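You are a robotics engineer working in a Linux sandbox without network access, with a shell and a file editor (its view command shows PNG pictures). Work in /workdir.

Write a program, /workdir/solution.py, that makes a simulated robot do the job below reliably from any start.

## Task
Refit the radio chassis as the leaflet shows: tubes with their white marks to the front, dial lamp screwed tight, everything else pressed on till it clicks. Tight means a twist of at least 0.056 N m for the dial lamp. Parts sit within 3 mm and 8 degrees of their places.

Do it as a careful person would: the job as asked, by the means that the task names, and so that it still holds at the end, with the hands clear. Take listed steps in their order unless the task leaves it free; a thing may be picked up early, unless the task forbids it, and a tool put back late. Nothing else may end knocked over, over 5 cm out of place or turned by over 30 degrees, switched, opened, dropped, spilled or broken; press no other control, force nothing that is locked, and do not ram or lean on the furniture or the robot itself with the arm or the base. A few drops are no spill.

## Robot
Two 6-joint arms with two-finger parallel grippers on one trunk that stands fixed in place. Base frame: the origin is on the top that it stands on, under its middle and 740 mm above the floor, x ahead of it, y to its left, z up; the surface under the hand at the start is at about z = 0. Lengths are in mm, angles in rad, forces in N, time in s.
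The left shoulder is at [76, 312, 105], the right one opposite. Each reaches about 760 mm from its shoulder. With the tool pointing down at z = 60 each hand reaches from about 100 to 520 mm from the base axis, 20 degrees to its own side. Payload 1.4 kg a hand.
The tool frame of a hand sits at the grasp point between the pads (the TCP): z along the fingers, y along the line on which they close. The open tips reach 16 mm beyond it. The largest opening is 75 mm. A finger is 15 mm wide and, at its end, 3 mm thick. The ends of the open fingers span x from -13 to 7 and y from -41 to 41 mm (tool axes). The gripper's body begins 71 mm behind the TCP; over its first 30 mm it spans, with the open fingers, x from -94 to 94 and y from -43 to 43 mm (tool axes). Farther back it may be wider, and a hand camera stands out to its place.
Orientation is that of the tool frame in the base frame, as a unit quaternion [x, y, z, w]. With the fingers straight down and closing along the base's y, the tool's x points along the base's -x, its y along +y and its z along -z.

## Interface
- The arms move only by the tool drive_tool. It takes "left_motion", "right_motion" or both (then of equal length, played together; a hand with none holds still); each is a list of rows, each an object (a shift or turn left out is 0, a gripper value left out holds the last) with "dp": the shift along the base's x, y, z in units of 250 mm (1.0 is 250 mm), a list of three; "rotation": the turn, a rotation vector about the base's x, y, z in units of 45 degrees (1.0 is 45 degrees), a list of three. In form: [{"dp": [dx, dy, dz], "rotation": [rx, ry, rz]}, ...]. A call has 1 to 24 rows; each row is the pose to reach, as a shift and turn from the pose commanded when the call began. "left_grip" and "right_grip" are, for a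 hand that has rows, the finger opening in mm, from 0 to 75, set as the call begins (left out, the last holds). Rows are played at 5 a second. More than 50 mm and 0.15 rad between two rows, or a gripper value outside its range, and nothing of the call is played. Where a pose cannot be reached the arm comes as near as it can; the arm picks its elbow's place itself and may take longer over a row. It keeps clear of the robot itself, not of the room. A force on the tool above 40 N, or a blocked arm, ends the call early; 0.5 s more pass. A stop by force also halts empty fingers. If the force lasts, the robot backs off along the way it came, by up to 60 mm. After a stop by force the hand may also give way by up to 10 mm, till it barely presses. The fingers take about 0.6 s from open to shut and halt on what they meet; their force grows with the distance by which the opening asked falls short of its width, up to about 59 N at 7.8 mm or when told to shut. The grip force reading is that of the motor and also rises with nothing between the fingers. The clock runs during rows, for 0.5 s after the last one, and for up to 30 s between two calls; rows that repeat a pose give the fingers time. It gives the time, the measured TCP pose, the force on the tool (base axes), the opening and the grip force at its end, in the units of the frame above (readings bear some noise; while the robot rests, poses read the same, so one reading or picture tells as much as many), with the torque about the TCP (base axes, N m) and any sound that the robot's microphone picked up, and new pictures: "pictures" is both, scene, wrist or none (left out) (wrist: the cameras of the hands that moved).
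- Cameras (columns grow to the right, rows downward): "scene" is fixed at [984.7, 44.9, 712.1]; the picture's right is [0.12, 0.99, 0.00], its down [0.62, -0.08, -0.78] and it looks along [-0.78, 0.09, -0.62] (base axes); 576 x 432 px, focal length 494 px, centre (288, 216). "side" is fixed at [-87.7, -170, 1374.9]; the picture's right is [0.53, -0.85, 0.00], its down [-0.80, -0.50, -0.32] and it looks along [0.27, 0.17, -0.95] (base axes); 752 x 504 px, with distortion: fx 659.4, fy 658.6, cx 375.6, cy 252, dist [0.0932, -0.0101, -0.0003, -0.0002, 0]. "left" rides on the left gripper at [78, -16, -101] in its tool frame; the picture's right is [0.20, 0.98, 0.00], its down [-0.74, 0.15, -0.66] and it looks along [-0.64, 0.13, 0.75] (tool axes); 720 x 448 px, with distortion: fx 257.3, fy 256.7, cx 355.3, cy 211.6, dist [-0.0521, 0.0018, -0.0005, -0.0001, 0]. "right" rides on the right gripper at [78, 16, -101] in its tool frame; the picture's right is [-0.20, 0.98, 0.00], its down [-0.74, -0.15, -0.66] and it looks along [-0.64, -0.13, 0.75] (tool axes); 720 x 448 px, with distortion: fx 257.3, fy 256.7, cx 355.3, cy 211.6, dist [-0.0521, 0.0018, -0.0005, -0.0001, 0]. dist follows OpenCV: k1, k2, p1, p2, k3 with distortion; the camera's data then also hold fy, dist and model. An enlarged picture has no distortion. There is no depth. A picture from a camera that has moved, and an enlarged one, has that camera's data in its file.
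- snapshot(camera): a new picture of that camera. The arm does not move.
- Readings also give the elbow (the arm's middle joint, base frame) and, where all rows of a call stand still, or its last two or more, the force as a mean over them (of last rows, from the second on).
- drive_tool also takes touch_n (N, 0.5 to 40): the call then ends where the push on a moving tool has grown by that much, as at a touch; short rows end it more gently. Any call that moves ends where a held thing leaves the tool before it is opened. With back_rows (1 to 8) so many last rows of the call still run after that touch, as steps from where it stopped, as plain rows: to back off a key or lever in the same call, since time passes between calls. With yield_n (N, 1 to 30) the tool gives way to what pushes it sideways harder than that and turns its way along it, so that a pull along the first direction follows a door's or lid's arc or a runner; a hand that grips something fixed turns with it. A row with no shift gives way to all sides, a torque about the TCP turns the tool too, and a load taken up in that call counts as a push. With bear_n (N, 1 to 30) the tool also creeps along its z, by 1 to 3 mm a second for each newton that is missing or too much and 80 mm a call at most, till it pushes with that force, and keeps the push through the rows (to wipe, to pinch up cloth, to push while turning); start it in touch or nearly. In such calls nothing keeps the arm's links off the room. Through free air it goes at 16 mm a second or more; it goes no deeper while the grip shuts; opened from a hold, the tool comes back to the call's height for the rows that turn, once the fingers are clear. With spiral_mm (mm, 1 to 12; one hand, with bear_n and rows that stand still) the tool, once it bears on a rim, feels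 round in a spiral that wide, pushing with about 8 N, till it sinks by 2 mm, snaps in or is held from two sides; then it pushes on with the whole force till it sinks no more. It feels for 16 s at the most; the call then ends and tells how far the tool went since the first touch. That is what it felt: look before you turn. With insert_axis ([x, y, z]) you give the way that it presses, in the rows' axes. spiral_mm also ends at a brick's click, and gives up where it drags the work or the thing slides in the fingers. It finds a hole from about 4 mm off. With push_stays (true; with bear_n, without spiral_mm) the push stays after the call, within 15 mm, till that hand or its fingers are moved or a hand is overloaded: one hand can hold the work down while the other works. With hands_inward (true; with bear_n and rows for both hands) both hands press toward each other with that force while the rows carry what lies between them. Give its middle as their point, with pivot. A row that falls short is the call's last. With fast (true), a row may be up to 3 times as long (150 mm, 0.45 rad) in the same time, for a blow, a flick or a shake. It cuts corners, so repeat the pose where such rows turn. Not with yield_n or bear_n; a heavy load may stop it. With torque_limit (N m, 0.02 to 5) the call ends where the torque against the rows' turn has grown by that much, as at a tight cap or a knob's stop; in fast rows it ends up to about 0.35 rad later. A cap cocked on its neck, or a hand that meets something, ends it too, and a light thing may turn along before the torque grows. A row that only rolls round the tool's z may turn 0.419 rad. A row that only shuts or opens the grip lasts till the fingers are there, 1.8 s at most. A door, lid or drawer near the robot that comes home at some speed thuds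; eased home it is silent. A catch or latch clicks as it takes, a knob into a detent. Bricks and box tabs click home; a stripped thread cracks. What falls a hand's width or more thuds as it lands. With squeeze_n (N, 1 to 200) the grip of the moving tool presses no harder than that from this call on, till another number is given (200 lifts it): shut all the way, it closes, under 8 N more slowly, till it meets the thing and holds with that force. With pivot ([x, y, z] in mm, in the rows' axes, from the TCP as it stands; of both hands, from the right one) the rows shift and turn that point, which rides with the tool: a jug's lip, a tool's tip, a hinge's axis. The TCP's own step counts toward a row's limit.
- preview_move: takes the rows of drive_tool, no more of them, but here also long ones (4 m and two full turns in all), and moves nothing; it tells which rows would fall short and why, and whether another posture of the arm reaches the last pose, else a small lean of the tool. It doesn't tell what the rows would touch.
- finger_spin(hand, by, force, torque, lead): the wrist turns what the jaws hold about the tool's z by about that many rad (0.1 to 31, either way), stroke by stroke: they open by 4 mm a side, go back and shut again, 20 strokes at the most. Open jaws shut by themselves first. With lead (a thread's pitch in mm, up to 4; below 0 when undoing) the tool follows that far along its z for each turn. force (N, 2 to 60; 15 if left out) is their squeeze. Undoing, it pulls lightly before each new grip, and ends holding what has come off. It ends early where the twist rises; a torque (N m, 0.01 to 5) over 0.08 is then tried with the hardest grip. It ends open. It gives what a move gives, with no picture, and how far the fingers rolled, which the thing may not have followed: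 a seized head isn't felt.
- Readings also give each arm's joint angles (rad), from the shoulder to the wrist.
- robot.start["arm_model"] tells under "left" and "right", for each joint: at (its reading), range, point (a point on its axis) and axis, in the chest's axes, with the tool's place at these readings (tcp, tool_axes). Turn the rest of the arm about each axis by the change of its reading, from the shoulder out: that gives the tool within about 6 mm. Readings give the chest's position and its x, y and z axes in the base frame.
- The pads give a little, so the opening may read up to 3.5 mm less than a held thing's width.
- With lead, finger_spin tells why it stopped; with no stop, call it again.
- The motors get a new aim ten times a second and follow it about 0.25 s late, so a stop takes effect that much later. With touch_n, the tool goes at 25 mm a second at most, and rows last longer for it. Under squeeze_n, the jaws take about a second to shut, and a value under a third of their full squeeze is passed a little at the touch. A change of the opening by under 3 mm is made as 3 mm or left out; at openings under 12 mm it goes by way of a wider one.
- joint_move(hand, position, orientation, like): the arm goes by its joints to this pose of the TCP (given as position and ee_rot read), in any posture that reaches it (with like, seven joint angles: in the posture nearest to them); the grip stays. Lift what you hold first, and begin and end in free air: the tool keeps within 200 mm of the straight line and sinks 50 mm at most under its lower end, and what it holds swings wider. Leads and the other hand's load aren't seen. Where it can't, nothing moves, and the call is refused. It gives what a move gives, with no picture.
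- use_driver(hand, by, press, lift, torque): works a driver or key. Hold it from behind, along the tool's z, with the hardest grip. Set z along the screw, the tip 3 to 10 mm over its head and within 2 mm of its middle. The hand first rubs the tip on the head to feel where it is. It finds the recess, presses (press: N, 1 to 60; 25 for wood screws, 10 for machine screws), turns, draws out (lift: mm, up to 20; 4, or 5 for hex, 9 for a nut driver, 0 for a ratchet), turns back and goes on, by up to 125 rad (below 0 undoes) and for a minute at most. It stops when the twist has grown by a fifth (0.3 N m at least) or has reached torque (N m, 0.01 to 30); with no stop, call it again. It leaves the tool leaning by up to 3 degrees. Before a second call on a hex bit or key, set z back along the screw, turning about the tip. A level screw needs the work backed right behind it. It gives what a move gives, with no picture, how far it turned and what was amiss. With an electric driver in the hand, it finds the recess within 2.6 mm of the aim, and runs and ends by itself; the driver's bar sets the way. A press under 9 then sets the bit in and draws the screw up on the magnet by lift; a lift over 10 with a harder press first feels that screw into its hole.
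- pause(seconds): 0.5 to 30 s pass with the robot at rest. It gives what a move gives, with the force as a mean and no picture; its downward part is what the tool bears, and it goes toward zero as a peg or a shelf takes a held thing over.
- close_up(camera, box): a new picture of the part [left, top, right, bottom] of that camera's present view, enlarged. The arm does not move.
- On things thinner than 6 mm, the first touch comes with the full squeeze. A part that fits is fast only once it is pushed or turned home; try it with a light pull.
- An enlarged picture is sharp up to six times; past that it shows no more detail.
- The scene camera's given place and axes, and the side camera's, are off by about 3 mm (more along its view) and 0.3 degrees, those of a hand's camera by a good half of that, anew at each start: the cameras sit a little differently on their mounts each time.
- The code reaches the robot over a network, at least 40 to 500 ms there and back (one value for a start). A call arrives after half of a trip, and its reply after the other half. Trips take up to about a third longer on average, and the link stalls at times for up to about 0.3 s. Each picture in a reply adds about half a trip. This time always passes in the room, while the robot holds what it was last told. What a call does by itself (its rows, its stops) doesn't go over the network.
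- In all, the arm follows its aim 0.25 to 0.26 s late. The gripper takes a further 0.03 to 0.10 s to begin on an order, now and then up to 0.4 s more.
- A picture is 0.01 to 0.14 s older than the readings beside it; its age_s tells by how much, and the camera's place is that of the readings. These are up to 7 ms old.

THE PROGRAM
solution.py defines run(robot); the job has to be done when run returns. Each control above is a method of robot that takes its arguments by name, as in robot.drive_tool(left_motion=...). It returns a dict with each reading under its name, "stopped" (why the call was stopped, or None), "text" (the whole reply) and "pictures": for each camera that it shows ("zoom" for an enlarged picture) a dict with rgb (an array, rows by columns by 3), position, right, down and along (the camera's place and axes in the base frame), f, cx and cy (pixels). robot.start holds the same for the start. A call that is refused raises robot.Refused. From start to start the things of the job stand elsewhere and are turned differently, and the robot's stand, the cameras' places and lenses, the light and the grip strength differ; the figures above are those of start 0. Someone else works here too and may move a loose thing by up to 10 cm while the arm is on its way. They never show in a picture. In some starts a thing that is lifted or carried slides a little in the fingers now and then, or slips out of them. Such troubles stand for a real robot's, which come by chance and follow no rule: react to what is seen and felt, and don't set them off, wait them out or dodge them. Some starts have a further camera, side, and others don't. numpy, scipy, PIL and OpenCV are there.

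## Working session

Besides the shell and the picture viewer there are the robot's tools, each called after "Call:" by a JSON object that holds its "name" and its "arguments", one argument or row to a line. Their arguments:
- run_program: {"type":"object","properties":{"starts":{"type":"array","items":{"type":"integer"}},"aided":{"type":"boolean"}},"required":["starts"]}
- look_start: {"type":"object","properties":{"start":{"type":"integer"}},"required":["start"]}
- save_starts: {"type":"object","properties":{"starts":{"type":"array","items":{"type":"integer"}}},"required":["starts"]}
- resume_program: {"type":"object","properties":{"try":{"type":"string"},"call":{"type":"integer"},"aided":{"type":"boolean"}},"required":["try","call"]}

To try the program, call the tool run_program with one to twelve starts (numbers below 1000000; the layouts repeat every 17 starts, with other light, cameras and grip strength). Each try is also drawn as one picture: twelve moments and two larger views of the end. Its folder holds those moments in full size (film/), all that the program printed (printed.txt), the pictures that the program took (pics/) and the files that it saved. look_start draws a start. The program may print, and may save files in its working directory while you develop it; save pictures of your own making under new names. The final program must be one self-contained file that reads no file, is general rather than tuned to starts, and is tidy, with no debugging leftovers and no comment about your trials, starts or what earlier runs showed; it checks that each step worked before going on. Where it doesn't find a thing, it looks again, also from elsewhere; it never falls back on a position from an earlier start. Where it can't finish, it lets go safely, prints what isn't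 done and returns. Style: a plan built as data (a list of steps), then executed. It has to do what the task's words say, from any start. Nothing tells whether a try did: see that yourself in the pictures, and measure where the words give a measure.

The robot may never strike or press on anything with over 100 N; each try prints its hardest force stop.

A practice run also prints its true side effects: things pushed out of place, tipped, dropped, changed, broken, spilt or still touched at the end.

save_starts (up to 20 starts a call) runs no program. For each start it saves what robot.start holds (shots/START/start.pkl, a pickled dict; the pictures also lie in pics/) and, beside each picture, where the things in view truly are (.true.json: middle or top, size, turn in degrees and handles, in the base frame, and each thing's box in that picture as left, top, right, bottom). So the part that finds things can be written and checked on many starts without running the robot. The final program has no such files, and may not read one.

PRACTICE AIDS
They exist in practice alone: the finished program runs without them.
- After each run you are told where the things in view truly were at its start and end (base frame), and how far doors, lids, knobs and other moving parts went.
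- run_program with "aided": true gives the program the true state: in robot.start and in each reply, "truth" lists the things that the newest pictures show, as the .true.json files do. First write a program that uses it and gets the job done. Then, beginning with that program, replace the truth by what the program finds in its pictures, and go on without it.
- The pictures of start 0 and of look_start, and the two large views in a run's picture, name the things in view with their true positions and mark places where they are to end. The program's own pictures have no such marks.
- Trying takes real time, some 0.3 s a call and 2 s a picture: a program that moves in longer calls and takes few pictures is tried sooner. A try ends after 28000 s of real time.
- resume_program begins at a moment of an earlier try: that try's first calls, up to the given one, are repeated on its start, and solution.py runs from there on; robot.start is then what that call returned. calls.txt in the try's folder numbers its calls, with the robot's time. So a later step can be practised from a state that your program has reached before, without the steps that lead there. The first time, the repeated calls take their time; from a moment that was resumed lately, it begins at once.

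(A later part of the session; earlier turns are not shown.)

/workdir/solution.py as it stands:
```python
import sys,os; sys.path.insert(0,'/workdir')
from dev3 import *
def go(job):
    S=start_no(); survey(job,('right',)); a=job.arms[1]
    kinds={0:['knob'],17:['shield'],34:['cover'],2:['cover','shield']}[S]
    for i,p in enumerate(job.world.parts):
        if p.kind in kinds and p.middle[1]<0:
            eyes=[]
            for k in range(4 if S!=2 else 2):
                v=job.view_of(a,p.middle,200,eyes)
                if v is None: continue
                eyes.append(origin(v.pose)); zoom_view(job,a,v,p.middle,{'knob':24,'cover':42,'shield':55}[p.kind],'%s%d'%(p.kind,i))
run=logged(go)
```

```bash
cd /workdir && wc -l src/*.py && cat build.py && cat src/00_head.py src/10_geometry.py src/20_shapes.py
```

```text
   14 src/00_head.py
   93 src/10_geometry.py
  142 src/20_shapes.py
  125 src/25_things.py
  178 src/30_vision.py
  171 src/40_arm.py
  170 src/50_motion.py
   68 src/60_world.py
  156 src/62_search.py
   33 src/63_locate.py
  143 src/65_plan.py
   54 src/70_sight.py
   74 src/80_job.py
 1421 total
import glob,sys
parts=[open(f).read().strip('\n') for f in sorted(glob.glob('/workdir/src/*.py'))]
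txt='\n\n\n'.join(parts)+'\n'
open('/workdir/core.py','w').write(txt)
if len(sys.argv)>1: open('/workdir/solution.py','w').write(txt)
"""Refit the radio chassis: dial lamp, five tubes, two coil covers, two shields, three knobs.

Lengths are in mm, angles in rad, forces in N.  Poses are 4 x 4 matrices in the base frame.
"""
from collections import namedtuple
from copy import copy
from functools import lru_cache

import cv2
import numpy as np
from scipy import ndimage
from scipy.spatial.transform import Rotation

DEG = np.pi / 180
# ---------------------------------------------------------------- geometry


def norm(v):
    return np.sqrt(np.einsum("...i,...i->...", v, v))


def unit(v):
    return v / np.maximum(norm(v), 1e-9)[..., None]


def stack(*columns):
    return np.stack(np.broadcast_arrays(*columns), -1).astype(float)


def shift(x=0, y=0, z=0):
    p = stack(x, y, z)
    pose = np.zeros(p.shape[:-1] + (4, 4)) + np.eye(4)
    pose[..., :3, 3] = p
    return pose


def turn(axis, angle):
    i, j = {"x": (1, 2), "y": (2, 0), "z": (0, 1)}[axis]
    pose = np.zeros(np.shape(angle) + (4, 4)) + np.eye(4)
    pose[..., i, i] = pose[..., j, j] = np.cos(angle)
    pose[..., j, i] = np.sin(angle)
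    pose[..., i, j] = -np.sin(angle)
    return pose


def frame(origin, axes):
    pose = shift(*np.moveaxis(np.asarray(origin, float), -1, 0))
    pose[..., :3, :3] = axes
    return pose


def origin(pose):
    return pose[..., :3, 3]


def inverse(pose):
    back = np.swapaxes(pose[..., :3, :3], -1, -2)
    return frame(-(back @ pose[..., :3, 3:])[..., 0], back)


def rotate(pose, vectors):
    return vectors @ np.swapaxes(pose[..., :3, :3], -1, -2)


def apply(pose, points):
    return rotate(pose, points) + (origin(pose)[..., None, :] if pose.ndim > 2 else origin(pose))


def motion(step, about):
    """The pose change given by a shift and a rotation vector about a point."""
    step = np.asarray(step, float)
    axes = Rotation.from_rotvec(step[..., 3:].reshape(-1, 3)).as_matrix()
    axes = axes.reshape(step.shape[:-1] + (3, 3))
    return frame(step[..., :3] + about - axes @ about, axes)


def difference(a, b):
    """The shift and the rotation vector that carry pose a to pose b."""
    change = b[..., :3, :3] @ np.swapaxes(a[..., :3, :3], -1, -2)
    turned = Rotation.from_matrix(change.reshape(-1, 3, 3)).as_rotvec()
    return np.concatenate([origin(b) - origin(a), turned.reshape(change.shape[:-1])], -1)


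def blend(a, b, share):
    return motion(np.multiply.outer(share, difference(a, b)), origin(a)) @ a


def grid(*axes):
    return [values.ravel() for values in np.meshgrid(*axes, indexing="ij")]


def spread(low, high, step):
    """Evenly spaced values, the middles of equal pieces about one step long."""
    count = max(1, int(round(abs(high - low) / step)))
    return low + (np.arange(count) + 0.5) * (high - low) / count


def wrap(angle):
    return (angle + np.pi) % (2 * np.pi) - np.pi


def heading(pose):
    return np.arctan2(pose[..., 1, 0], pose[..., 0, 0])


def lean(pose):
    return np.arccos(np.clip(pose[..., 2, 2], -1, 1))
# ---------------------------------------------------------------- shapes of things

FAR = 60.0  # distances are exact up to here
UP, DOWN, OUT = 90 * DEG, -90 * DEG, 0.0  # the ways that a face next to a ring may look


class Shape:
    """The solid volume of a rigid thing and the edges that a camera sees of it."""

    def __init__(self):
        self.solids = []
        self.creases = np.zeros((0, 4, 3))  # point, tangent and the normals of both faces
        self.walls = np.zeros((0, 5))  # axis x, axis y, radius, height, slope
        self.low, self.high = np.full(3, np.inf), np.full(3, -np.inf)

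    def _solid(self, low, high, distance):
        self.solids.append((np.array(low), np.array(high), distance))
        self.low, self.high = np.minimum(self.low, low), np.maximum(self.high, high)
        self.corners = stack(*grid(*zip(self.low, self.high)))

    def _crease(self, *vectors):
        self.creases = np.vstack([self.creases, np.stack(np.broadcast_arrays(*vectors), 1)])

    def line(self, a, b, faces=((0, 0, 1), (0, 0, 1)), step=5):
        a, b = np.array(a, float), np.array(b, float)
        length = norm(b - a)
        if length > 8:
            along = unit(b - a)
            self._crease(a + np.outer(spread(2, length - 2, step), along), along, *faces)
        return self

    def rectangle(self, low, high, z, foot=False, step=5):
        corners = [(low[0], low[1], z), (high[0], low[1], z), (high[0], high[1], z), (low[0], high[1], z)]
        for i, side in enumerate([(0, -1, 0), (1, 0, 0), (0, 1, 0), (-1, 0, 0)]):
            self.line(corners[i], corners[(i + 1) % 4], (side, side if foot else (0, 0, 1)), step)
        return self

    def block(self, low, high, top=True, foot=False, step=5, slope=0):
        """A box whose front may slope back."""
        middle, half = np.add(low, high) / 2, np.subtract(high, low) / 2

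        def distance(points):
            beyond = np.abs(points - middle) - half
            if slope:
                front = (points[:, 2] * slope + low[0] - points[:, 0]) / np.hypot(1, slope)
                beyond[:, 0] = np.maximum(beyond[:, 0], front)
            return norm(np.maximum(beyond, 0)) + np.minimum(beyond.max(-1), 0)

        self._solid(low, high, distance)
        if top:
            self.rectangle(low, high, high[2], False, step)
        if foot:
            self.rectangle(low, high, low[2], True, step)
        return self

    def lathe(self, profile, rings=(), walls=(), at=(0, 0), step=3):
        """A body of revolution from (radius, height) corners, with its rings and its outline."""
        radii, heights = np.array(profile, float).T
        widest, bottom, top, cell = radii.max(), heights[0], heights[-1], 0.25
        r, z = np.arange(0, widest + FAR, cell), np.arange(bottom - FAR, top + FAR, cell)
        inside = r[:, None] <= np.interp(z, heights, radii, -1, -1)
        table = np.float32(ndimage.distance_transform_edt(~inside) - ndimage.distance_transform_edt(inside)) * cell

        def distance(points):
            i = np.hypot(points[:, 0] - at[0], points[:, 1] - at[1]) / cell + 0.5
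            j = (points[:, 2] - z[0]) / cell + 0.5
            return table[i.astype(int).clip(0, len(r) - 1), j.astype(int).clip(0, len(z) - 1)]

        self._solid((at[0] - widest, at[1] - widest, bottom), (at[0] + widest, at[1] + widest, top), distance)
        for radius, height, *faces in rings:
            a = spread(0, 2 * np.pi, min(step / radius, 0.6))
            c, s = np.cos(a), np.sin(a)
            self._crease(stack(at[0] + radius * c, at[1] + radius * s, height), stack(-s, c, 0),
                         *[stack(c * np.cos(face), s * np.cos(face), np.sin(face)) for face in faces])
        for (r0, z0), (r1, z1) in zip(profile, profile[1:]):
            if z1 > z0 and any(low <= z0 and z1 <= high for low, high in walls):
                t = spread(0, 1, step / np.hypot(r1 - r0, z1 - z0))
                wall = stack(*at, r0 + t * (r1 - r0), z0 + t * (z1 - z0), (r1 - r0) / (z1 - z0))
                self.walls = np.vstack([self.walls, wall])
        self.profile = radii, heights
        return self

    def skin(self, step):
        """Points on the side of a body of revolution."""
        radii, heights = self.profile
        z, a = grid(np.linspace(0, heights[-1], 2 + int(heights[-1] / step)), spread(0, 2 * np.pi, step / radii.max()))
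        r = np.interp(z, heights, radii)
        return stack(r * np.cos(a), r * np.sin(a), z)

    def distance(self, points, reach):
        result = np.full(len(points), float(reach))
        lowest, highest = points.min(0), points.max(0)
        for low, high, distance in self.solids:
            if (lowest < high + reach).all() and (highest > low - reach).all():
                near = within(points, low - reach, high + reach)
                result[near] = np.minimum(result[near], distance(points[near]))
        return result

    def edges(self, eye, thin=1):
        """Edge points, their tangents and whether they face the eye (or each of many eyes)."""
        eye = eye[..., None, :]
        point, tangent, face_a, face_b = np.moveaxis(self.creases[::thin], 1, 0)
        sight = unit(eye - point)
        facing = [np.maximum((sight * face_a).sum(-1), (sight * face_b).sum(-1)) > 0.05]
        points, tangents = [point + 0 * sight], [tangent + 0 * sight]
        x, y, radius, z, slope = self.walls[::thin].T
        dx, dy = eye[..., 0] - x, eye[..., 1] - y
        grazing = (radius + slope * (eye[..., 2] - z)) / np.maximum(np.hypot(dx, dy), 1e-6)
        for sign in (1, -1):
            a = np.arctan2(dy, dx) + sign * np.arccos(grazing.clip(-1, 1))
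            points.append(stack(x + radius * np.cos(a), y + radius * np.sin(a), z))
            tangents.append(stack(slope * np.cos(a), slope * np.sin(a), 1))
            facing.append(np.abs(grazing) < 0.97)
        return np.concatenate(points, -2), np.concatenate(tangents, -2), np.concatenate(facing, -1)


class Body:
    """A shape at a pose."""

    def __init__(self, shape, pose):
        self.shape, self.pose = shape, pose


def within(points, low, high):
    """The indices of the points inside a box."""
    index = np.flatnonzero(points[:, 2] < high[2])
    for axis in (1, 0, 2):
        column = points[index, axis]
        index = index[(column > low[axis]) & (column < high[axis])]
    return index


def distance_to(bodies, points, reach=FAR):
    """How far the points are from the table and the nearest body, up to reach; negative inside."""
    flat = points.reshape(-1, 3)
    result = np.minimum(flat[:, 2], reach)
    for body in bodies:
        corners = apply(body.pose, body.shape.corners)
        near = within(flat, corners.min(0) - reach, corners.max(0) + reach)
        if len(near):
            result[near] = np.minimum(result[near], body.shape.distance(apply(inverse(body.pose), flat[near]), reach))
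    return result.reshape(points.shape[:-1])
```

```bash
cd /workdir && cat src/25_things.py src/30_vision.py
```

```text
# ---------------------------------------------------------------- the radio and its parts
# The frames of the board and the chassis: x to the back, y to the left, z up from the table.

LEAFLET_SLOPE = 0.45
FELT, PLATE, RACK = 9.0, 49.0, 22.0  # heights of the board, the chassis and the tube racks
SOCKETS = {"black": [(-24, 140), (58, -98)], "small": [(-8, -125), (58, 12)], "large": [(58, 72)]}
LAMP_HOLDER = (-12, 85)
COILS = [(58, -44), (58, -152)]
SHAFTS = [(-70, 65), (-70, -5), (-70, -75)]
RACK_HOLES = {"lamp": [(-75, 280)], "black": [(0, 305), (0, 370)],
              "small": [(75, 240), (75, 305)], "large": [(75, 370)]}


def chassis_shape():
    shape = Shape().block((-95, -180, FELT), (95, 180, PLATE - 0.3), top=False)
    shape.rectangle((-93.2, -178.3), (93.2, 178.3), PLATE, step=8)
    for kind, places in SOCKETS.items():
        foot = [] if kind == "small" else [(16.3, PLATE, OUT, OUT)]
        for at in places:
            shape.lathe([(16.3, PLATE), (16.3, 54), (16.3, 60)],
                        [(16.3, 60, OUT, UP), (4.4, 60.5, UP, UP)] + foot, [(54, 60)], at)
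    shape.lathe([(7.2, PLATE), (7.2, 53), (7.2, 67)],
                [(4.7, 67, UP, UP), (11.2, PLATE, OUT, UP)], [(53, 67)], LAMP_HOLDER)
    for at in COILS:
        shape.lathe([(15.6, PLATE), (15.6, 55.8), (5.5, 55.8), (5.5, 68), (10.4, 68), (10.4, 74), (5.5, 74),
                     (5.5, 83), (10.4, 83), (10.4, 89), (5.5, 89), (5.5, 99)],
                    [(15.6, PLATE, OUT, OUT), (15.6, 55.8, OUT, UP), (10.4, 89, OUT, UP), (5.5, 99, OUT, UP)],
                    at=at)
    for at in SHAFTS:
        shape.lathe([(5.7, PLATE), (5.7, 53), (5.7, 65), (2.9, 65), (2.9, 74)],
                    [(5.7, 65, OUT, UP), (2.9, 74, OUT, UP)], [(53, 74)], at)
    shape.block((-26.2, -55.4, PLATE), (14.4, 45.3, 79.1), step=4)  # dial
    shape.block((29, 115.2, PLATE), (87.5, 173.8, 94), top=False, foot=True)  # transformer
    return shape.block((35, 121, 93), (82, 168, 105), top=False)


def board_shape():
    shape = Shape().block((-130, -420, 0), (130, 420, FELT), top=False)
    shape.rectangle((-130, -420), (130, 420), 8, step=10)
    for x in (-124, 124):  # the felt's long edges
        shape.line((x, -416, 8.6), (x, 416, 8.6), step=10)
    shape.block((-95, 260, 8.6), (-55, 300, 24.7), foot=True)
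    shape.block((-25, 275, 8.6), (25, 400, RACK), foot=True)
    return shape.block((50, 210, 8.6), (100, 400, RACK), foot=True)


def leaflet_shape():
    """The leaflet on its stand, from the middle of its lower front edge."""
    shape = Shape().block((0, -210, 0), (193, 210, 265), top=False, slope=LEAFLET_SLOPE)
    top, face = 265 * LEAFLET_SLOPE, unit(np.array([-1, 0, LEAFLET_SLOPE]))
    shape.line((0, -210, 0), (0, 210, 0), (face, face), 12).line((top, -210, 265), (top, 210, 265), step=12)
    for y in (-210, 210):
        shape.line((0, y, 0), (top, y, 265), (face, -face), 12)
    return shape


def robot_shape(side):
    """What an arm has to keep clear of: the camera mast, its own foot and the other arm at rest."""
    own, other = (60, 300 * side), (60, -300 * side)
    shape = Shape().lathe([(52, 0), (52, 45), (25, 50), (25, 420)])
    shape.lathe([(45, 0), (45, 60), (52, 70), (52, 150)], at=own).lathe([(60, 0), (60, 420)], at=other)
    for x, y in (own, other):
        shape.block((x - 40, y - 100, 0), (x + 40, y + 100, 10), top=False)
    return shape


PINS = [(4, 0), (9.5, 2), (9.5, 11.5)]
GLASS_BASE = PINS + [(15.7, 11.5), (16.1, 33), (14.5, 33)]
GLASS_RINGS = [(15.9, 11.5, OUT, DOWN), (16.1, 32.5, OUT, UP)]

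# A part's z axis runs from the end that goes onto the chassis to its top.
PART_SHAPES = {
    "lamp": Shape().lathe(
        [(2, 0), (4.7, 2), (4.7, 12), (6.4, 12), (7.9, 17), (8.5, 23), (8.3, 29), (6.9, 34), (4.5, 38.5), (2, 41)],
        [(6.4, 12, OUT, DOWN)], [(2, 41)], step=2),
    "black": Shape().lathe(
        PINS + [(15.8, 11.5), (15.8, 18), (14.7, 19.5), (14.7, 22), (12.4, 24), (12.4, 60), (10.8, 63.3)],
        [(15.8, 11.5, OUT, DOWN), (16, 18, OUT, UP), (10.8, 63.3, 30 * DEG, UP)], [(11, 18), (24, 64)]),
    "small": Shape().lathe(
        GLASS_BASE + [(14.5, 70), (13.5, 75.6), (11, 79.8), (6.5, 82.3), (0.5, 83)], GLASS_RINGS, [(11, 83)]),
    "large": Shape().lathe(
        GLASS_BASE + [(15.2, 38), (22, 62), (23, 70), (22.2, 77), (16, 89), (14.6, 93), (14.5, 101), (12.8, 105.5),
                      (8, 109), (0.5, 110)], GLASS_RINGS, [(11, 110)]),
    "cover": Shape().lathe(
        [(18.3, 0), (18.3, 2.5), (17.6, 4), (17.6, 56), (15, 60), (2.5, 61), (2.5, 62)],
        [(18.3, 0, OUT, DOWN), (16.8, -0.2, DOWN, DOWN), (15, 60, 30 * DEG, UP)], [(0, 60)]),
    "shield": Shape().lathe(
        [(19.3, 0), (19.3, 10), (19.7, 11), (19.7, 81.5), (17.7, 87.7), (11, 89)],
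        [(19.3, 0, OUT, DOWN), (17.7, 87.7, 15 * DEG, UP), (11, 89, UP, UP)], [(0, 88)]),
    "knob": Shape().lathe(
        [(14.9, 0), (14.9, 3), (13.1, 5), (12.4, 16.5), (10.6, 19.3), (0.5, 20.5)],
        [(14.9, 0, OUT, DOWN), (14.9, 3, OUT, 45 * DEG), (10.6, 19.3, 30 * DEG, UP)], [(0, 19.3)], step=2.5),
}

# holds: the height on the part's axis that is gripped, how far beyond the TCP it lies, the width there.
# A part meets what it goes over with its lower end at the height entry, its guide at rim, and ends at seat.
# shades: pairs of (radius, height) on it, the first darker than the second, that tell its ends apart.
# mark: the (radius, height) of points on its white mark, which is on its -x side.
Kind = namedtuple("Kind", "name colour holds entry rim seat shades mark", defaults=((), ()))
GLASS_MARK = [(16.5, z) for z in (14, 16, 25, 27, 29, 31)]
KINDS = {
    "cover": Kind("coil cover", "copper", [(42, 4, 35), (50, 6, 35)], 99, 56, 49,
                  shades=[((11, -0.7), (18.3, 9))]),
    "shield": Kind("tube shield", "silver", [(58, 3, 39.5), (72, 5, 39.5)], 132, 60, 49,
                   shades=[((20, 64), (20, 54)), ((20, 72), (20, 81))]),
    "large": Kind("large glass tube", "brown", [(70, 0, 46), (97, 8, 29)], 60.5, 60.5, 49, mark=GLASS_MARK),
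    "small": Kind("small glass tube", "brown", [(54, 0, 29), (62, 2, 29)], 60.5, 60.5, 49, mark=GLASS_MARK),
    "black": Kind("black tube", "black", [(48, 0, 25), (54, 4, 25)], 60.5, 60.5, 49,
                  mark=[(16.4, 15), (16.4, 17), (12.8, 28), (12.8, 30), (12.8, 32), (12.8, 34)]),
    "lamp": Kind("dial lamp", "white", [(25, 6, 17), (25, 11, 17)], 67, 67, 56.3, shades=[((5.2, 7), (8.9, 24))]),
    "knob": Kind("knob", "cream", [(11, 6, 26), (11, 10, 26)], 74, 74, 65),
}

# The mean and the spread of each colour's redness, yellowness and lightness.
COLOURS = {
    "table": ((-0.06, 0.26, 4.7), (0.035, 0.05, 0.3)),
    "felt": ((0.26, 0.10, 4.65), (0.035, 0.04, 0.3)),
    "wood": ((0.27, 0.24, 5.15), (0.07, 0.07, 0.2)),
    "copper": ((0.66, -0.01, 4.4), (0.11, 0.10, 0.45)),
    "silver": ((0.09, 0.05, 4.95), (0.06, 0.055, 0.42)),
    "cream": ((0.06, 0.15, 5.35), (0.08, 0.075, 0.25)),
    "white": ((0.05, 0.07, 5.3), (0.07, 0.07, 0.22)),
    "brown": ((0.45, 0.0, 3.9), (0.10, 0.15, 0.4)),
    "black": ((0.12, 0.03, 3.9), (0.09, 0.08, 0.35)),
}
# ---------------------------------------------------------------- pictures

Fit = namedtuple("Fit", "move information quality count")
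SIGHT_STEPS = np.geomspace(1.2, 260, 36)[:, None]


def camera_pose(picture):
    u, _, v = np.linalg.svd(stack(picture["right"], picture["down"], picture["along"]))
    return frame(picture["position"], u @ v)


def sample(image, uv):
    return cv2.remap(image, uv[..., 0].astype(np.float32), uv[..., 1].astype(np.float32), cv2.INTER_LINEAR)


class View:
    """A picture, the pose of its camera, and the part of it that the robot hides."""

    def __init__(self, picture, pose):
        self.pose, self.rgb = pose, picture["rgb"]
        self.focal = np.array([picture["f"], picture.get("fy", picture["f"])], float)
        self.centre = np.array([picture["cx"], picture["cy"]]) - 0.5
        self.lens = np.array(picture.get("dist", np.zeros(5)), float)
        self.blind = np.zeros(self.rgb.shape[:2], np.uint8)
        self.cast = np.zeros(3)  # what the camera adds to every tone

    def moved(self, pose):
        view = copy(self)
        view.pose = pose
        return view

    @lru_cache(3)
    def gradient(self):
        tone = cv2.GaussianBlur(np.sqrt(self.rgb.astype(np.float32) / 255 + 0.03), (0, 0), 0.8)
        return [cv2.Sobel(tone, cv2.CV_32F, *way) / 8 for way in ((1, 0), (0, 1))]

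    def tones(self, points):
        """The redness, yellowness and lightness of the picture at these points."""
        uv = self.project(points.reshape(-1, 3))
        rgb = [ndimage.map_coordinates(self.rgb[..., i], uv.T[::-1], float, 1) for i in range(3)]
        red, green, blue = np.log(np.array(rgb) + 8)
        return stack(red - green, 2 * green - red - blue, (red + green + blue) / 3).reshape(points.shape) - self.cast

    def pixels(self, local):
        x, y = np.moveaxis((local[..., :2] / np.maximum(local[..., 2:], 1e-3)).clip(-2.1, 2.1), -1, 0)
        k1, k2, p1, p2, k3 = self.lens
        r = x * x + y * y
        scale = 1 + r * (k1 + r * (k2 + r * k3))
        return np.stack([x * scale + 2 * p1 * x * y + p2 * (r + 2 * x * x),
                         y * scale + 2 * p2 * x * y + p1 * (r + 2 * y * y)], -1) * self.focal + self.centre

    def project(self, points):
        return self.pixels(apply(inverse(self.pose), points))

    def shows(self, points, uv=None):
        """Which points fall on the picture, clear of the robot."""
        uv = self.project(points) if uv is None else uv
        size = np.array(self.blind.shape[::-1])
        i = uv.astype(int).clip(0, size - 1)
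        ahead = (points - origin(self.pose)) @ self.pose[:3, 2] > 15
        return ahead & ((uv > 3) & (uv < size - 4)).all(-1) & (self.blind[i[..., 1], i[..., 0]] == 0)

    def sees(self, points, bodies):
        """Which points are shown and hidden by none of the bodies."""
        seen = self.shows(points)
        sight = origin(self.pose) - points[seen]
        steps = np.minimum(SIGHT_STEPS, norm(sight)[:, None, None])
        seen[seen] = distance_to(bodies, points[seen, None] + unit(sight)[:, None] * steps, 1).min(1) > -0.45
        return seen

    def hide(self, hulls, margin=5):
        """Leave the convex hulls of these point sets out of every measurement."""
        mask = np.zeros_like(self.blind)
        for points in hulls:
            local = apply(inverse(self.pose), points)
            local = local[local[:, 2] > 2]
            if len(local) > 2:
                hull = cv2.convexHull((local[:, :2] / local[:, 2:]).astype(np.float32))[:, 0]
                outline = np.linspace(hull, np.roll(hull, -1, 0), 12, axis=1).reshape(-1, 2)
                cv2.fillPoly(mask, [self.pixels(stack(*outline.T, 1)).astype(np.int32)], 1)
        self.blind |= cv2.dilate(mask, np.ones((2 * margin + 1,) * 2, np.uint8))

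    def normals(self, points, tangents):
        uv = self.project(points)
        along = unit(self.project(points + 0.2 * tangents) - uv)
        return uv, along[..., ::-1] * (-1, 1)

    @lru_cache(4)
    def edge_maps(self, blur):
        """For eight directions, how much more edge there is at each pixel than around it."""
        (gx, gy), maps = self.gradient(), []
        for a in np.arange(8) * np.pi / 8:
            c, s = np.float32(np.cos(a)), np.float32(np.sin(a))
            edge = np.maximum(norm(gx * c + gy * s) - norm(gy * c - gx * s), 0) ** 2
            edge = cv2.dilate(edge / (edge + 0.03 ** 2), np.ones((3, 3)))
            maps.append(cv2.GaussianBlur(edge, (0, 0), blur) - cv2.GaussianBlur(edge, (0, 0), 6 + 2 * blur))
        return np.array(maps, np.float16)

    def edge_peaks(self, uv, normal, reach):
        """Places and strengths of the edges met along each normal."""
        along = np.arange(-reach, reach + 0.25, 0.5)
        gx, gy = (sample(g, uv[:, None] + normal[:, None] * along[:, None]) for g in self.gradient())
        c, s = normal[:, 0, None, None], normal[:, 1, None, None]
        edge = np.maximum(norm(gx * c + gy * s) - norm(gy * c - gx * s), 0)
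        before, here, after = edge[:, :-2], edge[:, 1:-1], edge[:, 2:]
        peak = (here >= before) & (here > after)
        place = along[1:-1] + peak * 0.25 * (before - after) / np.minimum(before + after - 2 * here, -1e-9)
        return place, peak * here ** 2 / (here ** 2 + 0.025 ** 2)


def edge_scores(view, shape, poses, blur=1.2, thin=1):
    """For each pose, the sum of the edge evidence on the shape's outline and the number of points shown."""
    maps, totals, counts = view.edge_maps(blur), [], []
    size = np.array(view.blind.shape[::-1])
    for batch in np.array_split(poses, 1 + len(poses) * (len(shape.creases) + len(shape.walls)) // (thin * 100000)):
        points, tangents, facing = shape.edges(origin(inverse(batch) @ view.pose), thin)
        points = apply(batch, points)
        uv, normal = view.normals(points, rotate(batch, tangents))
        shown = facing & view.shows(points, uv)
        i = np.rint(uv).astype(int).clip(0, size - 1)
        way = np.rint(np.arctan2(normal[..., 1], normal[..., 0]) * 8 / np.pi).astype(int) % 8
        totals.append((maps[way, i[..., 1], i[..., 0]] * shown).sum(-1, dtype=float))
        counts.append(shown.sum(-1))
    return np.concatenate(totals), np.concatenate(counts)


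def register(views, bodies, others, about, prior, widths=(4, 2.5, 1.5, 1, 0.8)):
    """The small joint motion of the bodies that lays their edges on those of the views.

    The prior is the information matrix of that motion about the given point.
    """
    def edges(view, move):
        found = []
        for body in bodies:
            pose = move @ body.pose
            points, tangents, facing = body.shape.edges(origin(inverse(pose) @ view.pose))
            found.append((apply(pose, points), rotate(pose, tangents), facing))
        return [np.concatenate(column) for column in zip(*found)]

    move, total, visible = np.eye(4), np.zeros(6), []
    for view in views:
        points, _, facing = edges(view, move)
        facing[facing] = view.sees(points[facing], [*bodies, *others])
        visible.append(facing)
    for width in widths:
        rows = []
        for view, seen in zip(views, visible):
            points, tangents, facing = edges(view, move)
            keep = seen & facing & view.shows(points)
            if keep.any():
                points = points[keep]
                uv, normal = view.normals(points, tangents[keep])
                slope = stack(*[((view.project(points + 0.01 * e) - uv) * normal).sum(1) * 100 for e in np.eye(3)])
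                rows.append((np.c_[slope, np.cross(points - about, slope)],
                             *view.edge_peaks(uv, normal, 3 * width + 1)))
        if not rows:
            return Fit(np.eye(4), np.zeros((6, 6)), 0.0, 0)
        jacobian, place, strength = (np.vstack(column) for column in zip(*rows))
        step = np.zeros(6)
        for _ in range(6):
            belief = strength * np.exp(-0.5 * ((place - (jacobian @ step)[:, None]) / width) ** 2)
            support = belief.sum(1)
            aim = (belief * place).sum(1) / (support + 1e-9)
            weight = support / (support + 0.15)
            weighted = jacobian.T * weight / (2 * width) ** 2
            information = weighted @ jacobian
            step = np.linalg.solve(information + prior, weighted @ aim - prior @ total)
        move, total = motion(step, about) @ move, total + step
    return Fit(move, information, weight.mean(), len(weight))


def certainty(*deviations, axes=None):
    """The information matrix for these standard deviations, along the axes of a pose if one is given."""
    information = np.diag(1 / np.square(np.array(deviations, float)))
    if axes is None:
        return information
    turned = np.kron(np.eye(2), axes[:3, :3])
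    return turned @ information @ turned.T
```

```bash
cd /workdir && cat src/40_arm.py src/50_motion.py
```

```text
# ---------------------------------------------------------------- arm geometry

SIDES = {"left": 1, "right": -1}
HAND_DOWN = np.diag([-1.0, 1, -1, 1])
FLANGE_TO_TCP = shift(44, 0, 166.25)
JOINT_LOW = np.array([-2.58, -1.536, -1.536, -3.107, -1.536, -2.059])
JOINT_HIGH = np.array([2.58, 2.059, 1.483, -0.035, 1.536, 2.059])
STRETCHED = -46 * DEG  # beyond this elbow angle the arm follows badly
STIFFNESS = np.array([80, 80, 80, 10, 10, 10.0])  # N m / rad
LINK_MASSES = np.array([1.2, 0.9, 0.45, 0.4, 0.6])  # kg, from the upper arm to the hand
JOINT_AXES = [(2, 1), (1, 1), (1, 1), (1, 1), (0, -1), (2, -1)]  # column of each link frame, and sign


def link_frames(q):
    """The frames of the six links and of the tool, from the foot of the arm at shoulder height."""
    q = np.moveaxis(q, -1, 0)
    steps = [turn("z", q[0]), shift(x=20) @ turn("y", q[1]), shift(z=264) @ turn("y", q[2]),
             shift(245, 0, 60) @ turn("y", q[3]), shift(z=-74) @ turn("x", -q[4]), turn("z", -q[5]),
             HAND_DOWN @ FLANGE_TO_TCP]
    for i in range(1, 7):
        steps[i] = steps[i - 1] @ steps[i]
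    return steps


def joint_axes(frames):
    return np.stack([sign * f[..., :3, column] for f, (column, sign) in zip(frames, JOINT_AXES)], -2)


def jacobian(q, point):
    """How a point that rides with the tool moves with each joint; the point is in the tool's frame."""
    frames = link_frames(q)
    at = origin(frames[6] @ shift(*np.moveaxis(point, -1, 0)))
    return np.cross(joint_axes(frames), at[..., None, :] - np.stack([origin(f) for f in frames[:6]], -2))


def solve_joints(tool):
    """The elbow-up joint angles for a tool pose; the elbow is straight where the arm is too short."""
    wrist = tool @ inverse(FLANGE_TO_TCP) @ HAND_DOWN
    x, y, z = np.moveaxis(origin(wrist), -1, 0)
    swing = np.arctan2(y, x)
    wrist = turn("z", -swing) @ wrist
    tilt, pitch = np.arcsin(wrist[..., 1, 2].clip(-1, 1)), np.arctan2(wrist[..., 0, 2], wrist[..., 2, 2])
    roll = -heading(turn("x", tilt) @ turn("y", -pitch) @ wrist)
    out, up, forearm = np.hypot(x, y) - 20 + 74 * np.sin(pitch), z + 74 * np.cos(pitch), np.hypot(245, 60)
    cosine = (out ** 2 + up ** 2 - 264 ** 2 - forearm ** 2) / (2 * 264 * forearm)
    bend = np.arccos(cosine.clip(-1, 1))
    shoulder = np.arctan2(out, up) - np.arctan2(forearm * np.sin(bend), 264 + forearm * np.cos(bend))
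    elbow = bend - np.arctan2(245, 60)
    return stack(swing, shoulder, elbow, pitch - shoulder - elbow, tilt, roll)


def joint_room(q):
    return np.minimum(q - JOINT_LOW, JOINT_HIGH - q).min(-1)


def gravity_torques(q):
    frames = link_frames(q)
    joints, axes = np.stack([origin(f) for f in frames[:6]], -2), joint_axes(frames)
    middles = np.stack([joints[..., 1:3, :].mean(-2), joints[..., 2:4, :].mean(-2), joints[..., 3:5, :].mean(-2),
                        joints[..., 4, :], joints[..., 4, :] + 70 * frames[6][..., :3, 2]], -2)
    borne = np.triu(np.ones((6, 5)), -1) * LINK_MASSES * 9.81e-3
    moment = borne @ middles - borne.sum(1)[:, None] * joints
    return moment[..., 0] * axes[..., 1] - moment[..., 1] * axes[..., 0]


class ArmModel:
    """Where the tool and its camera truly are for given motor readings, learnt from pictures.

    The terms: joint offsets, bending under load, backlash, the arm's foot, the camera's mount.
    """

    USUAL = np.r_[np.zeros(6), 0.0005, 0.0007, 0.0007, 0.005, 0.009, 0.006,
                  0.0025, 0.0015, 0.0015, 0.001, 0.001, 0.0013, np.zeros(12)]
    SPREAD = np.r_[np.full(6, 0.03), 0.0003, 0.0005, 0.0007, 0.002, 0.004, 0.004, np.full(6, 0.001),
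                   np.full(3, 6.0), np.full(3, 0.02), np.full(3, 1.7), np.full(3, 0.003)]

    def __init__(self, side, mount):
        self.foot, self.mount = shift(60, 300 * SIDES[side], 105), mount
        self.terms, self.fixes = self.USUAL.copy(), []
        self.covariance = np.diag(self.SPREAD ** 2)

    def base(self, terms):
        return self.foot @ motion(terms[..., 18:24], np.zeros(3))

    @staticmethod
    def joint_errors(q, strain, terms):
        load = gravity_torques(q) + strain
        return terms[..., :6] + terms[..., 6:12] * load + terms[..., 12:18] * np.tanh(load / 0.1)

    def tool(self, q, strain=0, terms=None):
        terms = self.terms if terms is None else terms
        return self.base(terms) @ link_frames(q + self.joint_errors(q, strain, terms))[6]

    def camera_mount(self, terms=None):
        return self.mount @ motion((self.terms if terms is None else terms)[..., 24:], np.zeros(3))

    def joints(self, tool, strain=0):
        """The readings at which the tool truly has this pose, and their room to the joint limits."""
        true = solve_joints(inverse(self.base(self.terms)) @ tool)
        q = true - self.joint_errors(true, strain, self.terms)
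        return q, np.minimum(np.minimum(joint_room(q), joint_room(true)), q[..., 2] - STRETCHED)

    def linearised(self, q, strain):
        """The camera poses at these readings and how they change with each term."""
        terms = (self.terms + np.vstack([0 * self.SPREAD, 0.01 * np.diag(self.SPREAD)]))[:, None]
        cameras = self.tool(q, strain, terms) @ self.camera_mount(terms)
        return cameras[0], np.moveaxis(difference(cameras[0], cameras[1:]), 0, -1) * 100 / self.SPREAD

    def noise(self, camera):
        """The covariance of what the model cannot explain of a camera pose."""
        lever = np.eye(6)
        lever[:3, 3:] = np.cross(np.eye(3), origin(camera) - origin(camera @ inverse(self.mount))).T
        return lever @ np.diag([0.5 ** 2] * 3 + [0.002 ** 2] * 3) @ lever.T

    def uncertainty(self, q, strain):
        cameras, slopes = self.linearised(q[None], strain[None])
        return slopes[0] @ self.covariance @ slopes[0].T + self.noise(cameras[0])

    def learn(self, q, strain, camera, information):
        weight = np.linalg.inv(np.linalg.inv(information + certainty(*[50] * 3, *[0.3] * 3)) + self.noise(camera))
        self.fixes.append((q, strain, camera, weight))
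        q, strain, seen, weight = (np.array(column) for column in zip(*self.fixes))
        for round_ in range(3):
            cameras, slopes = self.linearised(q, strain)
            miss = difference(cameras, seen)
            trust = 1 / (1 + np.einsum("ni,nij,nj->n", miss, weight, miss) / 25)
            trust[-1] = trust[-1] if round_ else 1.0
            weighted = np.swapaxes(slopes, 1, 2) @ (weight * trust[:, None, None])
            self.covariance = np.linalg.inv((weighted @ slopes).sum(0) + certainty(*self.SPREAD))
            self.terms = self.terms + self.covariance @ (
                (weighted @ miss[..., None]).sum(0)[:, 0] + (self.USUAL - self.terms) / self.SPREAD ** 2)


# ---------------------------------------------------------------- hand geometry (tool frame)

# Cuts through a finger: z, least x, inner and outer y beyond the half opening.
FINGER = np.array([(16, -5, 0, 3), (-7, -25, 0, 7.5), (-27, -43, 1, 14), (-47, -70, 2, 26), (-63, -97, 2, 28)])
FINGER_EDGE = 7.0


def box_points(low, high, step):
    points = stack(*grid(*[np.linspace(a, b, 2 + int((b - a) / step)) for a, b in zip(low, high)]))
    return points[(np.isclose(points, low) | np.isclose(points, high)).any(-1)]


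@lru_cache(16)
def finger_points(opening):
    points = []
    for z in (16, 12, 7, 1, -7, -17, -27, -37, -47, -55, -63):
        back, inner, outer = (np.interp(-z, -FINGER[:, 0], column) for column in FINGER.T[1:])
        x, y, sign = grid(np.linspace(back, FINGER_EDGE, 2 + int((FINGER_EDGE - back) / (9 - z / 4))),
                          (inner, outer), (-1, 1))
        points.append(stack(x, sign * (opening / 2 + y), z))
    return np.vstack(points)


def palm_points(side):
    y = -16 * SIDES[side]
    return np.vstack([box_points((-97, -43, -87), (5, 43, -64), 16),
                      box_points((-73, -28, -190), (-17, 28, -95), 30),
                      box_points((-17, y - 8, -126), (66, y + 8, -108), 20),
                      box_points((64, y - 19, -125), (102, y + 19, -87), 20)])


def hand_hulls(opening):
    """Convex pieces that cover what the hand's own camera sees of the hand."""
    fingers = [np.array([(x, sign * (opening / 2 + y), z + 1) for z, back, inner, outer in FINGER
                         for x in (back, FINGER_EDGE + 1) for y in (inner, outer)]) for sign in (1, -1)]
    half = max(45, opening / 2 + 28)
    return fingers + [stack(*grid((-97, 7), (-half, half), (-62, -88))),
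                      stack(*grid((-75, -12), (-32, 32), (-80, -170)))]
# ---------------------------------------------------------------- moving an arm

FAST, BRISK, SLOW = 1.0, 0.4, 0.12  # shares of the longest row
ROW_SHIFT, ROW_TURN = 40.0, 0.115
LEAD = np.array([(-0.42, -1.3, -1.3, -0.7, -0.6, -0.5), (0.42, 1.05, 0.95, 0.8, 0.6, 0.5)]) * DEG


class Setback(Exception):
    """A move did not go as planned; the step starts again from what is seen."""


class Link:
    """The robot and its latest readings."""

    def __init__(self, robot):
        self.robot, self.readings = robot, robot.start

    def call(self, control, **arguments):
        reply = getattr(self.robot, control)(**arguments)
        self.readings = {**self.readings, **reply}
        return reply


def deflection(q, point, force):
    """How far beyond q the soft joints must aim to press with this force at a point of the tool's frame."""
    return jacobian(q, point) @ np.asarray(force, float) / (1000 * STIFFNESS)


class Arm:
    def __init__(self, link, side):
        self.link, self.side = link, side
        self.aim = self.q
        foot = shift(60, 300 * SIDES[side], 105)
        camera = camera_pose(link.readings["pictures"][side])
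        self.model = ArmModel(side, inverse(foot @ link_frames(self.q)[6]) @ camera)
        self.lead = LEAD.copy()  # by how much each joint must aim ahead, backwards and forwards, to move
        self.trim = np.eye(4)  # what the last picture showed to be left of the model's error
        self.palm = palm_points(side)
        self.robot = Body(robot_shape(SIDES[side]), np.eye(4))
        self.load, self.grasp = None, None  # the held part, and the tool's pose in its frame

    def read(self, name):
        return np.array(self.link.readings[f"{self.side}_{name}"], float)

    @property
    def q(self):
        q = self.read("joint angles")[[0, 1, 3, 4, 5, 6]] - np.array([0, 0, 1, 1, 1, 0]) * np.pi / 2
        return q * (-1, 1, 1, 1, -1, -1) if self.side == "left" else q

    @property
    def opening(self):
        return float(self.read("grip_width"))

    @property
    def strain(self):
        return STIFFNESS * (self.q - self.aim)

    @property
    def tool(self):
        return self.trim @ self.model.tool(self.q, self.strain)

    @property
    def tip(self):
        """The lower end of the held part, in the tool's frame."""
        return origin(inverse(self.grasp))

    def solve(self, tool):
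        return self.model.joints(inverse(self.trim) @ tool)

    def joints(self, tool):
        return self.model.joints(inverse(self.trim) @ tool, self.strain)[0]

    def clearance(self, q, bodies, opening, grasp=None, enough=17):
        """How far the hand, the forearm and the load stay from the bodies, beyond what each needs."""
        tools, joints = self.trim @ self.model.tool(q), [origin(f) for f in link_frames(q)[2:5]]
        pieces = [(apply(tools, finger_points(opening)), 1.5), (apply(tools, self.palm), 5)]
        if grasp is not None:
            pieces.append((apply(tools @ inverse(grasp), self.load.shape.skin(12)), 0))
        shares = np.array([(0.5, 0.5, 0), (0.25, 0.75, 0), (0, 1, 0), (0, 0.5, 0.5), (0, 0, 1)])
        pieces.append((apply(self.model.base(self.model.terms), shares @ np.stack(joints, -2)), 42))
        return np.min([distance_to([*bodies, self.robot], points, need + enough).min(-1) - need
                       for points, need in pieces], 0)

    def commanded(self, q):
        return self.model.foot @ link_frames(q)[6]

    def play(self, aims, grip=None, **options):
        """Send joint aims as rows of the tool's pose."""
        aims = np.clip(aims, JOINT_LOW + 0.005, JOINT_HIGH - 0.005)
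        aims = self.split(np.vstack([self.aim, aims]))
        for first in range(0, len(aims), 24):
            batch = aims[first:first + 24]
            steps = difference(self.commanded(self.aim), self.commanded(batch))
            arguments = {f"{self.side}_motion": [
                {"dp": (step[:3] / 250).tolist(), "rotation": (step[3:] / (45 * DEG)).tolist()} for step in steps]}
            if grip is not None:
                arguments[f"{self.side}_grip"] = float(grip)
            reply = self.link.call("drive_tool", **arguments, **options)
            self.aim = self.q if reply["stopped"] else batch[-1]
            if self.load:
                self.load.pose = self.tool @ inverse(self.grasp)
            if reply["stopped"]:
                raise Setback(reply["stopped"])
        return reply

    def split(self, aims):
        """The aims after the first, with more put in wherever a row would be too long."""
        tools = self.commanded(aims)
        steps = difference(tools[:-1], tools[1:])
        counts = np.ceil(np.maximum(norm(steps[:, :3]) / 47, norm(steps[:, 3:]) / 0.14) + 1e-6).astype(int)
        return np.vstack([np.linspace(a, b, n + 1)[1:] for a, b, n in zip(aims, aims[1:], counts)])

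    def paced(self, path, pace):
        """Points of a dense joint path, one for each row, starting and ending gently."""
        tools = self.commanded(path)
        steps = difference(tools[:-1], tools[1:])
        cost = np.maximum(norm(steps[:, :3]) / ROW_SHIFT, norm(steps[:, 3:]) / ROW_TURN) / pace
        done = np.r_[0, np.cumsum(cost + 1e-9)]
        ramp = np.ones(int(np.ceil(done[-1] + (1 if pace > BRISK else 0))))
        ramp[[0, -1]] = 0.5 if pace > BRISK else 1
        marks = np.cumsum(ramp) / ramp.sum() * done[-1]
        return stack(*[np.interp(marks, done, column) for column in path.T])

    def leading(self, q, way):
        """The aim at which the joints come to q when they move this way."""
        return q + self.lead.mean(0) + way * (self.lead[1] - self.lead[0]) / 2

    def follow(self, legs, pace, **options):
        """Move along dense joint paths, aiming ahead of them by what friction takes."""
        rows = np.vstack([self.paced(leg, pace) for leg in legs])
        way = np.clip(np.diff(np.vstack([legs[0][:1], rows]), axis=0) / (0.03 * DEG), -1, 1)
        aims = self.leading(rows, way)
        return self.play(np.vstack([aims, aims[-1]]), **options)

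    def line(self, tool, pace=BRISK, **options):
        return self.follow([self.joints(blend(self.tool, tool, np.linspace(0, 1, 20)))], pace, **options)

    def rise(self, height, pace=BRISK):
        self.line(shift(z=height) @ self.tool, pace)

    def grip(self, opening, rows=1, **options):
        return self.play(np.array([self.aim] * rows), grip=opening, **options)

    def align(self, point, target, tolerance, tries=6):
        """Bring a point of the tool's frame over the target with the joints that have the least friction."""
        for attempt in range(tries + 1):
            miss = (target - apply(self.tool, point))[:2]
            if norm(miss) < tolerance or attempt == tries:
                return norm(miss)
            levers = jacobian(self.q, point)[:, :2] * np.array([1, 0, 0, 1, 1, 0])[:, None]
            change = np.linalg.lstsq(levers.T, miss, rcond=None)[0]
            change *= np.abs(change) * norm(levers) > 0.2
            self.play(np.array([self.leading(self.q + change, np.sign(change))] * 2))

    def sink(self, point, height):
        """Lower a point of the tool's frame to this height with the shoulder alone."""
        way = np.array([0, 1, 0, 0, 0, 0])
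        change = way * (height - apply(self.tool, point)[2]) / jacobian(self.q, point)[1, 2]
        return self.ease(self.leading(self.q + change, way))

    def press(self, tool, force):
        """Aim for this pose and bear on the held part's lower end with this force."""
        q = self.joints(tool)
        return self.ease(q + self.lead.mean(0) + deflection(q, self.tip, force))

    def relax(self):
        return self.ease(self.leading(self.q, 0))

    def ease(self, aim):
        return self.play(np.vstack([np.linspace(self.aim, aim, 4)[1:], aim, aim]))
```

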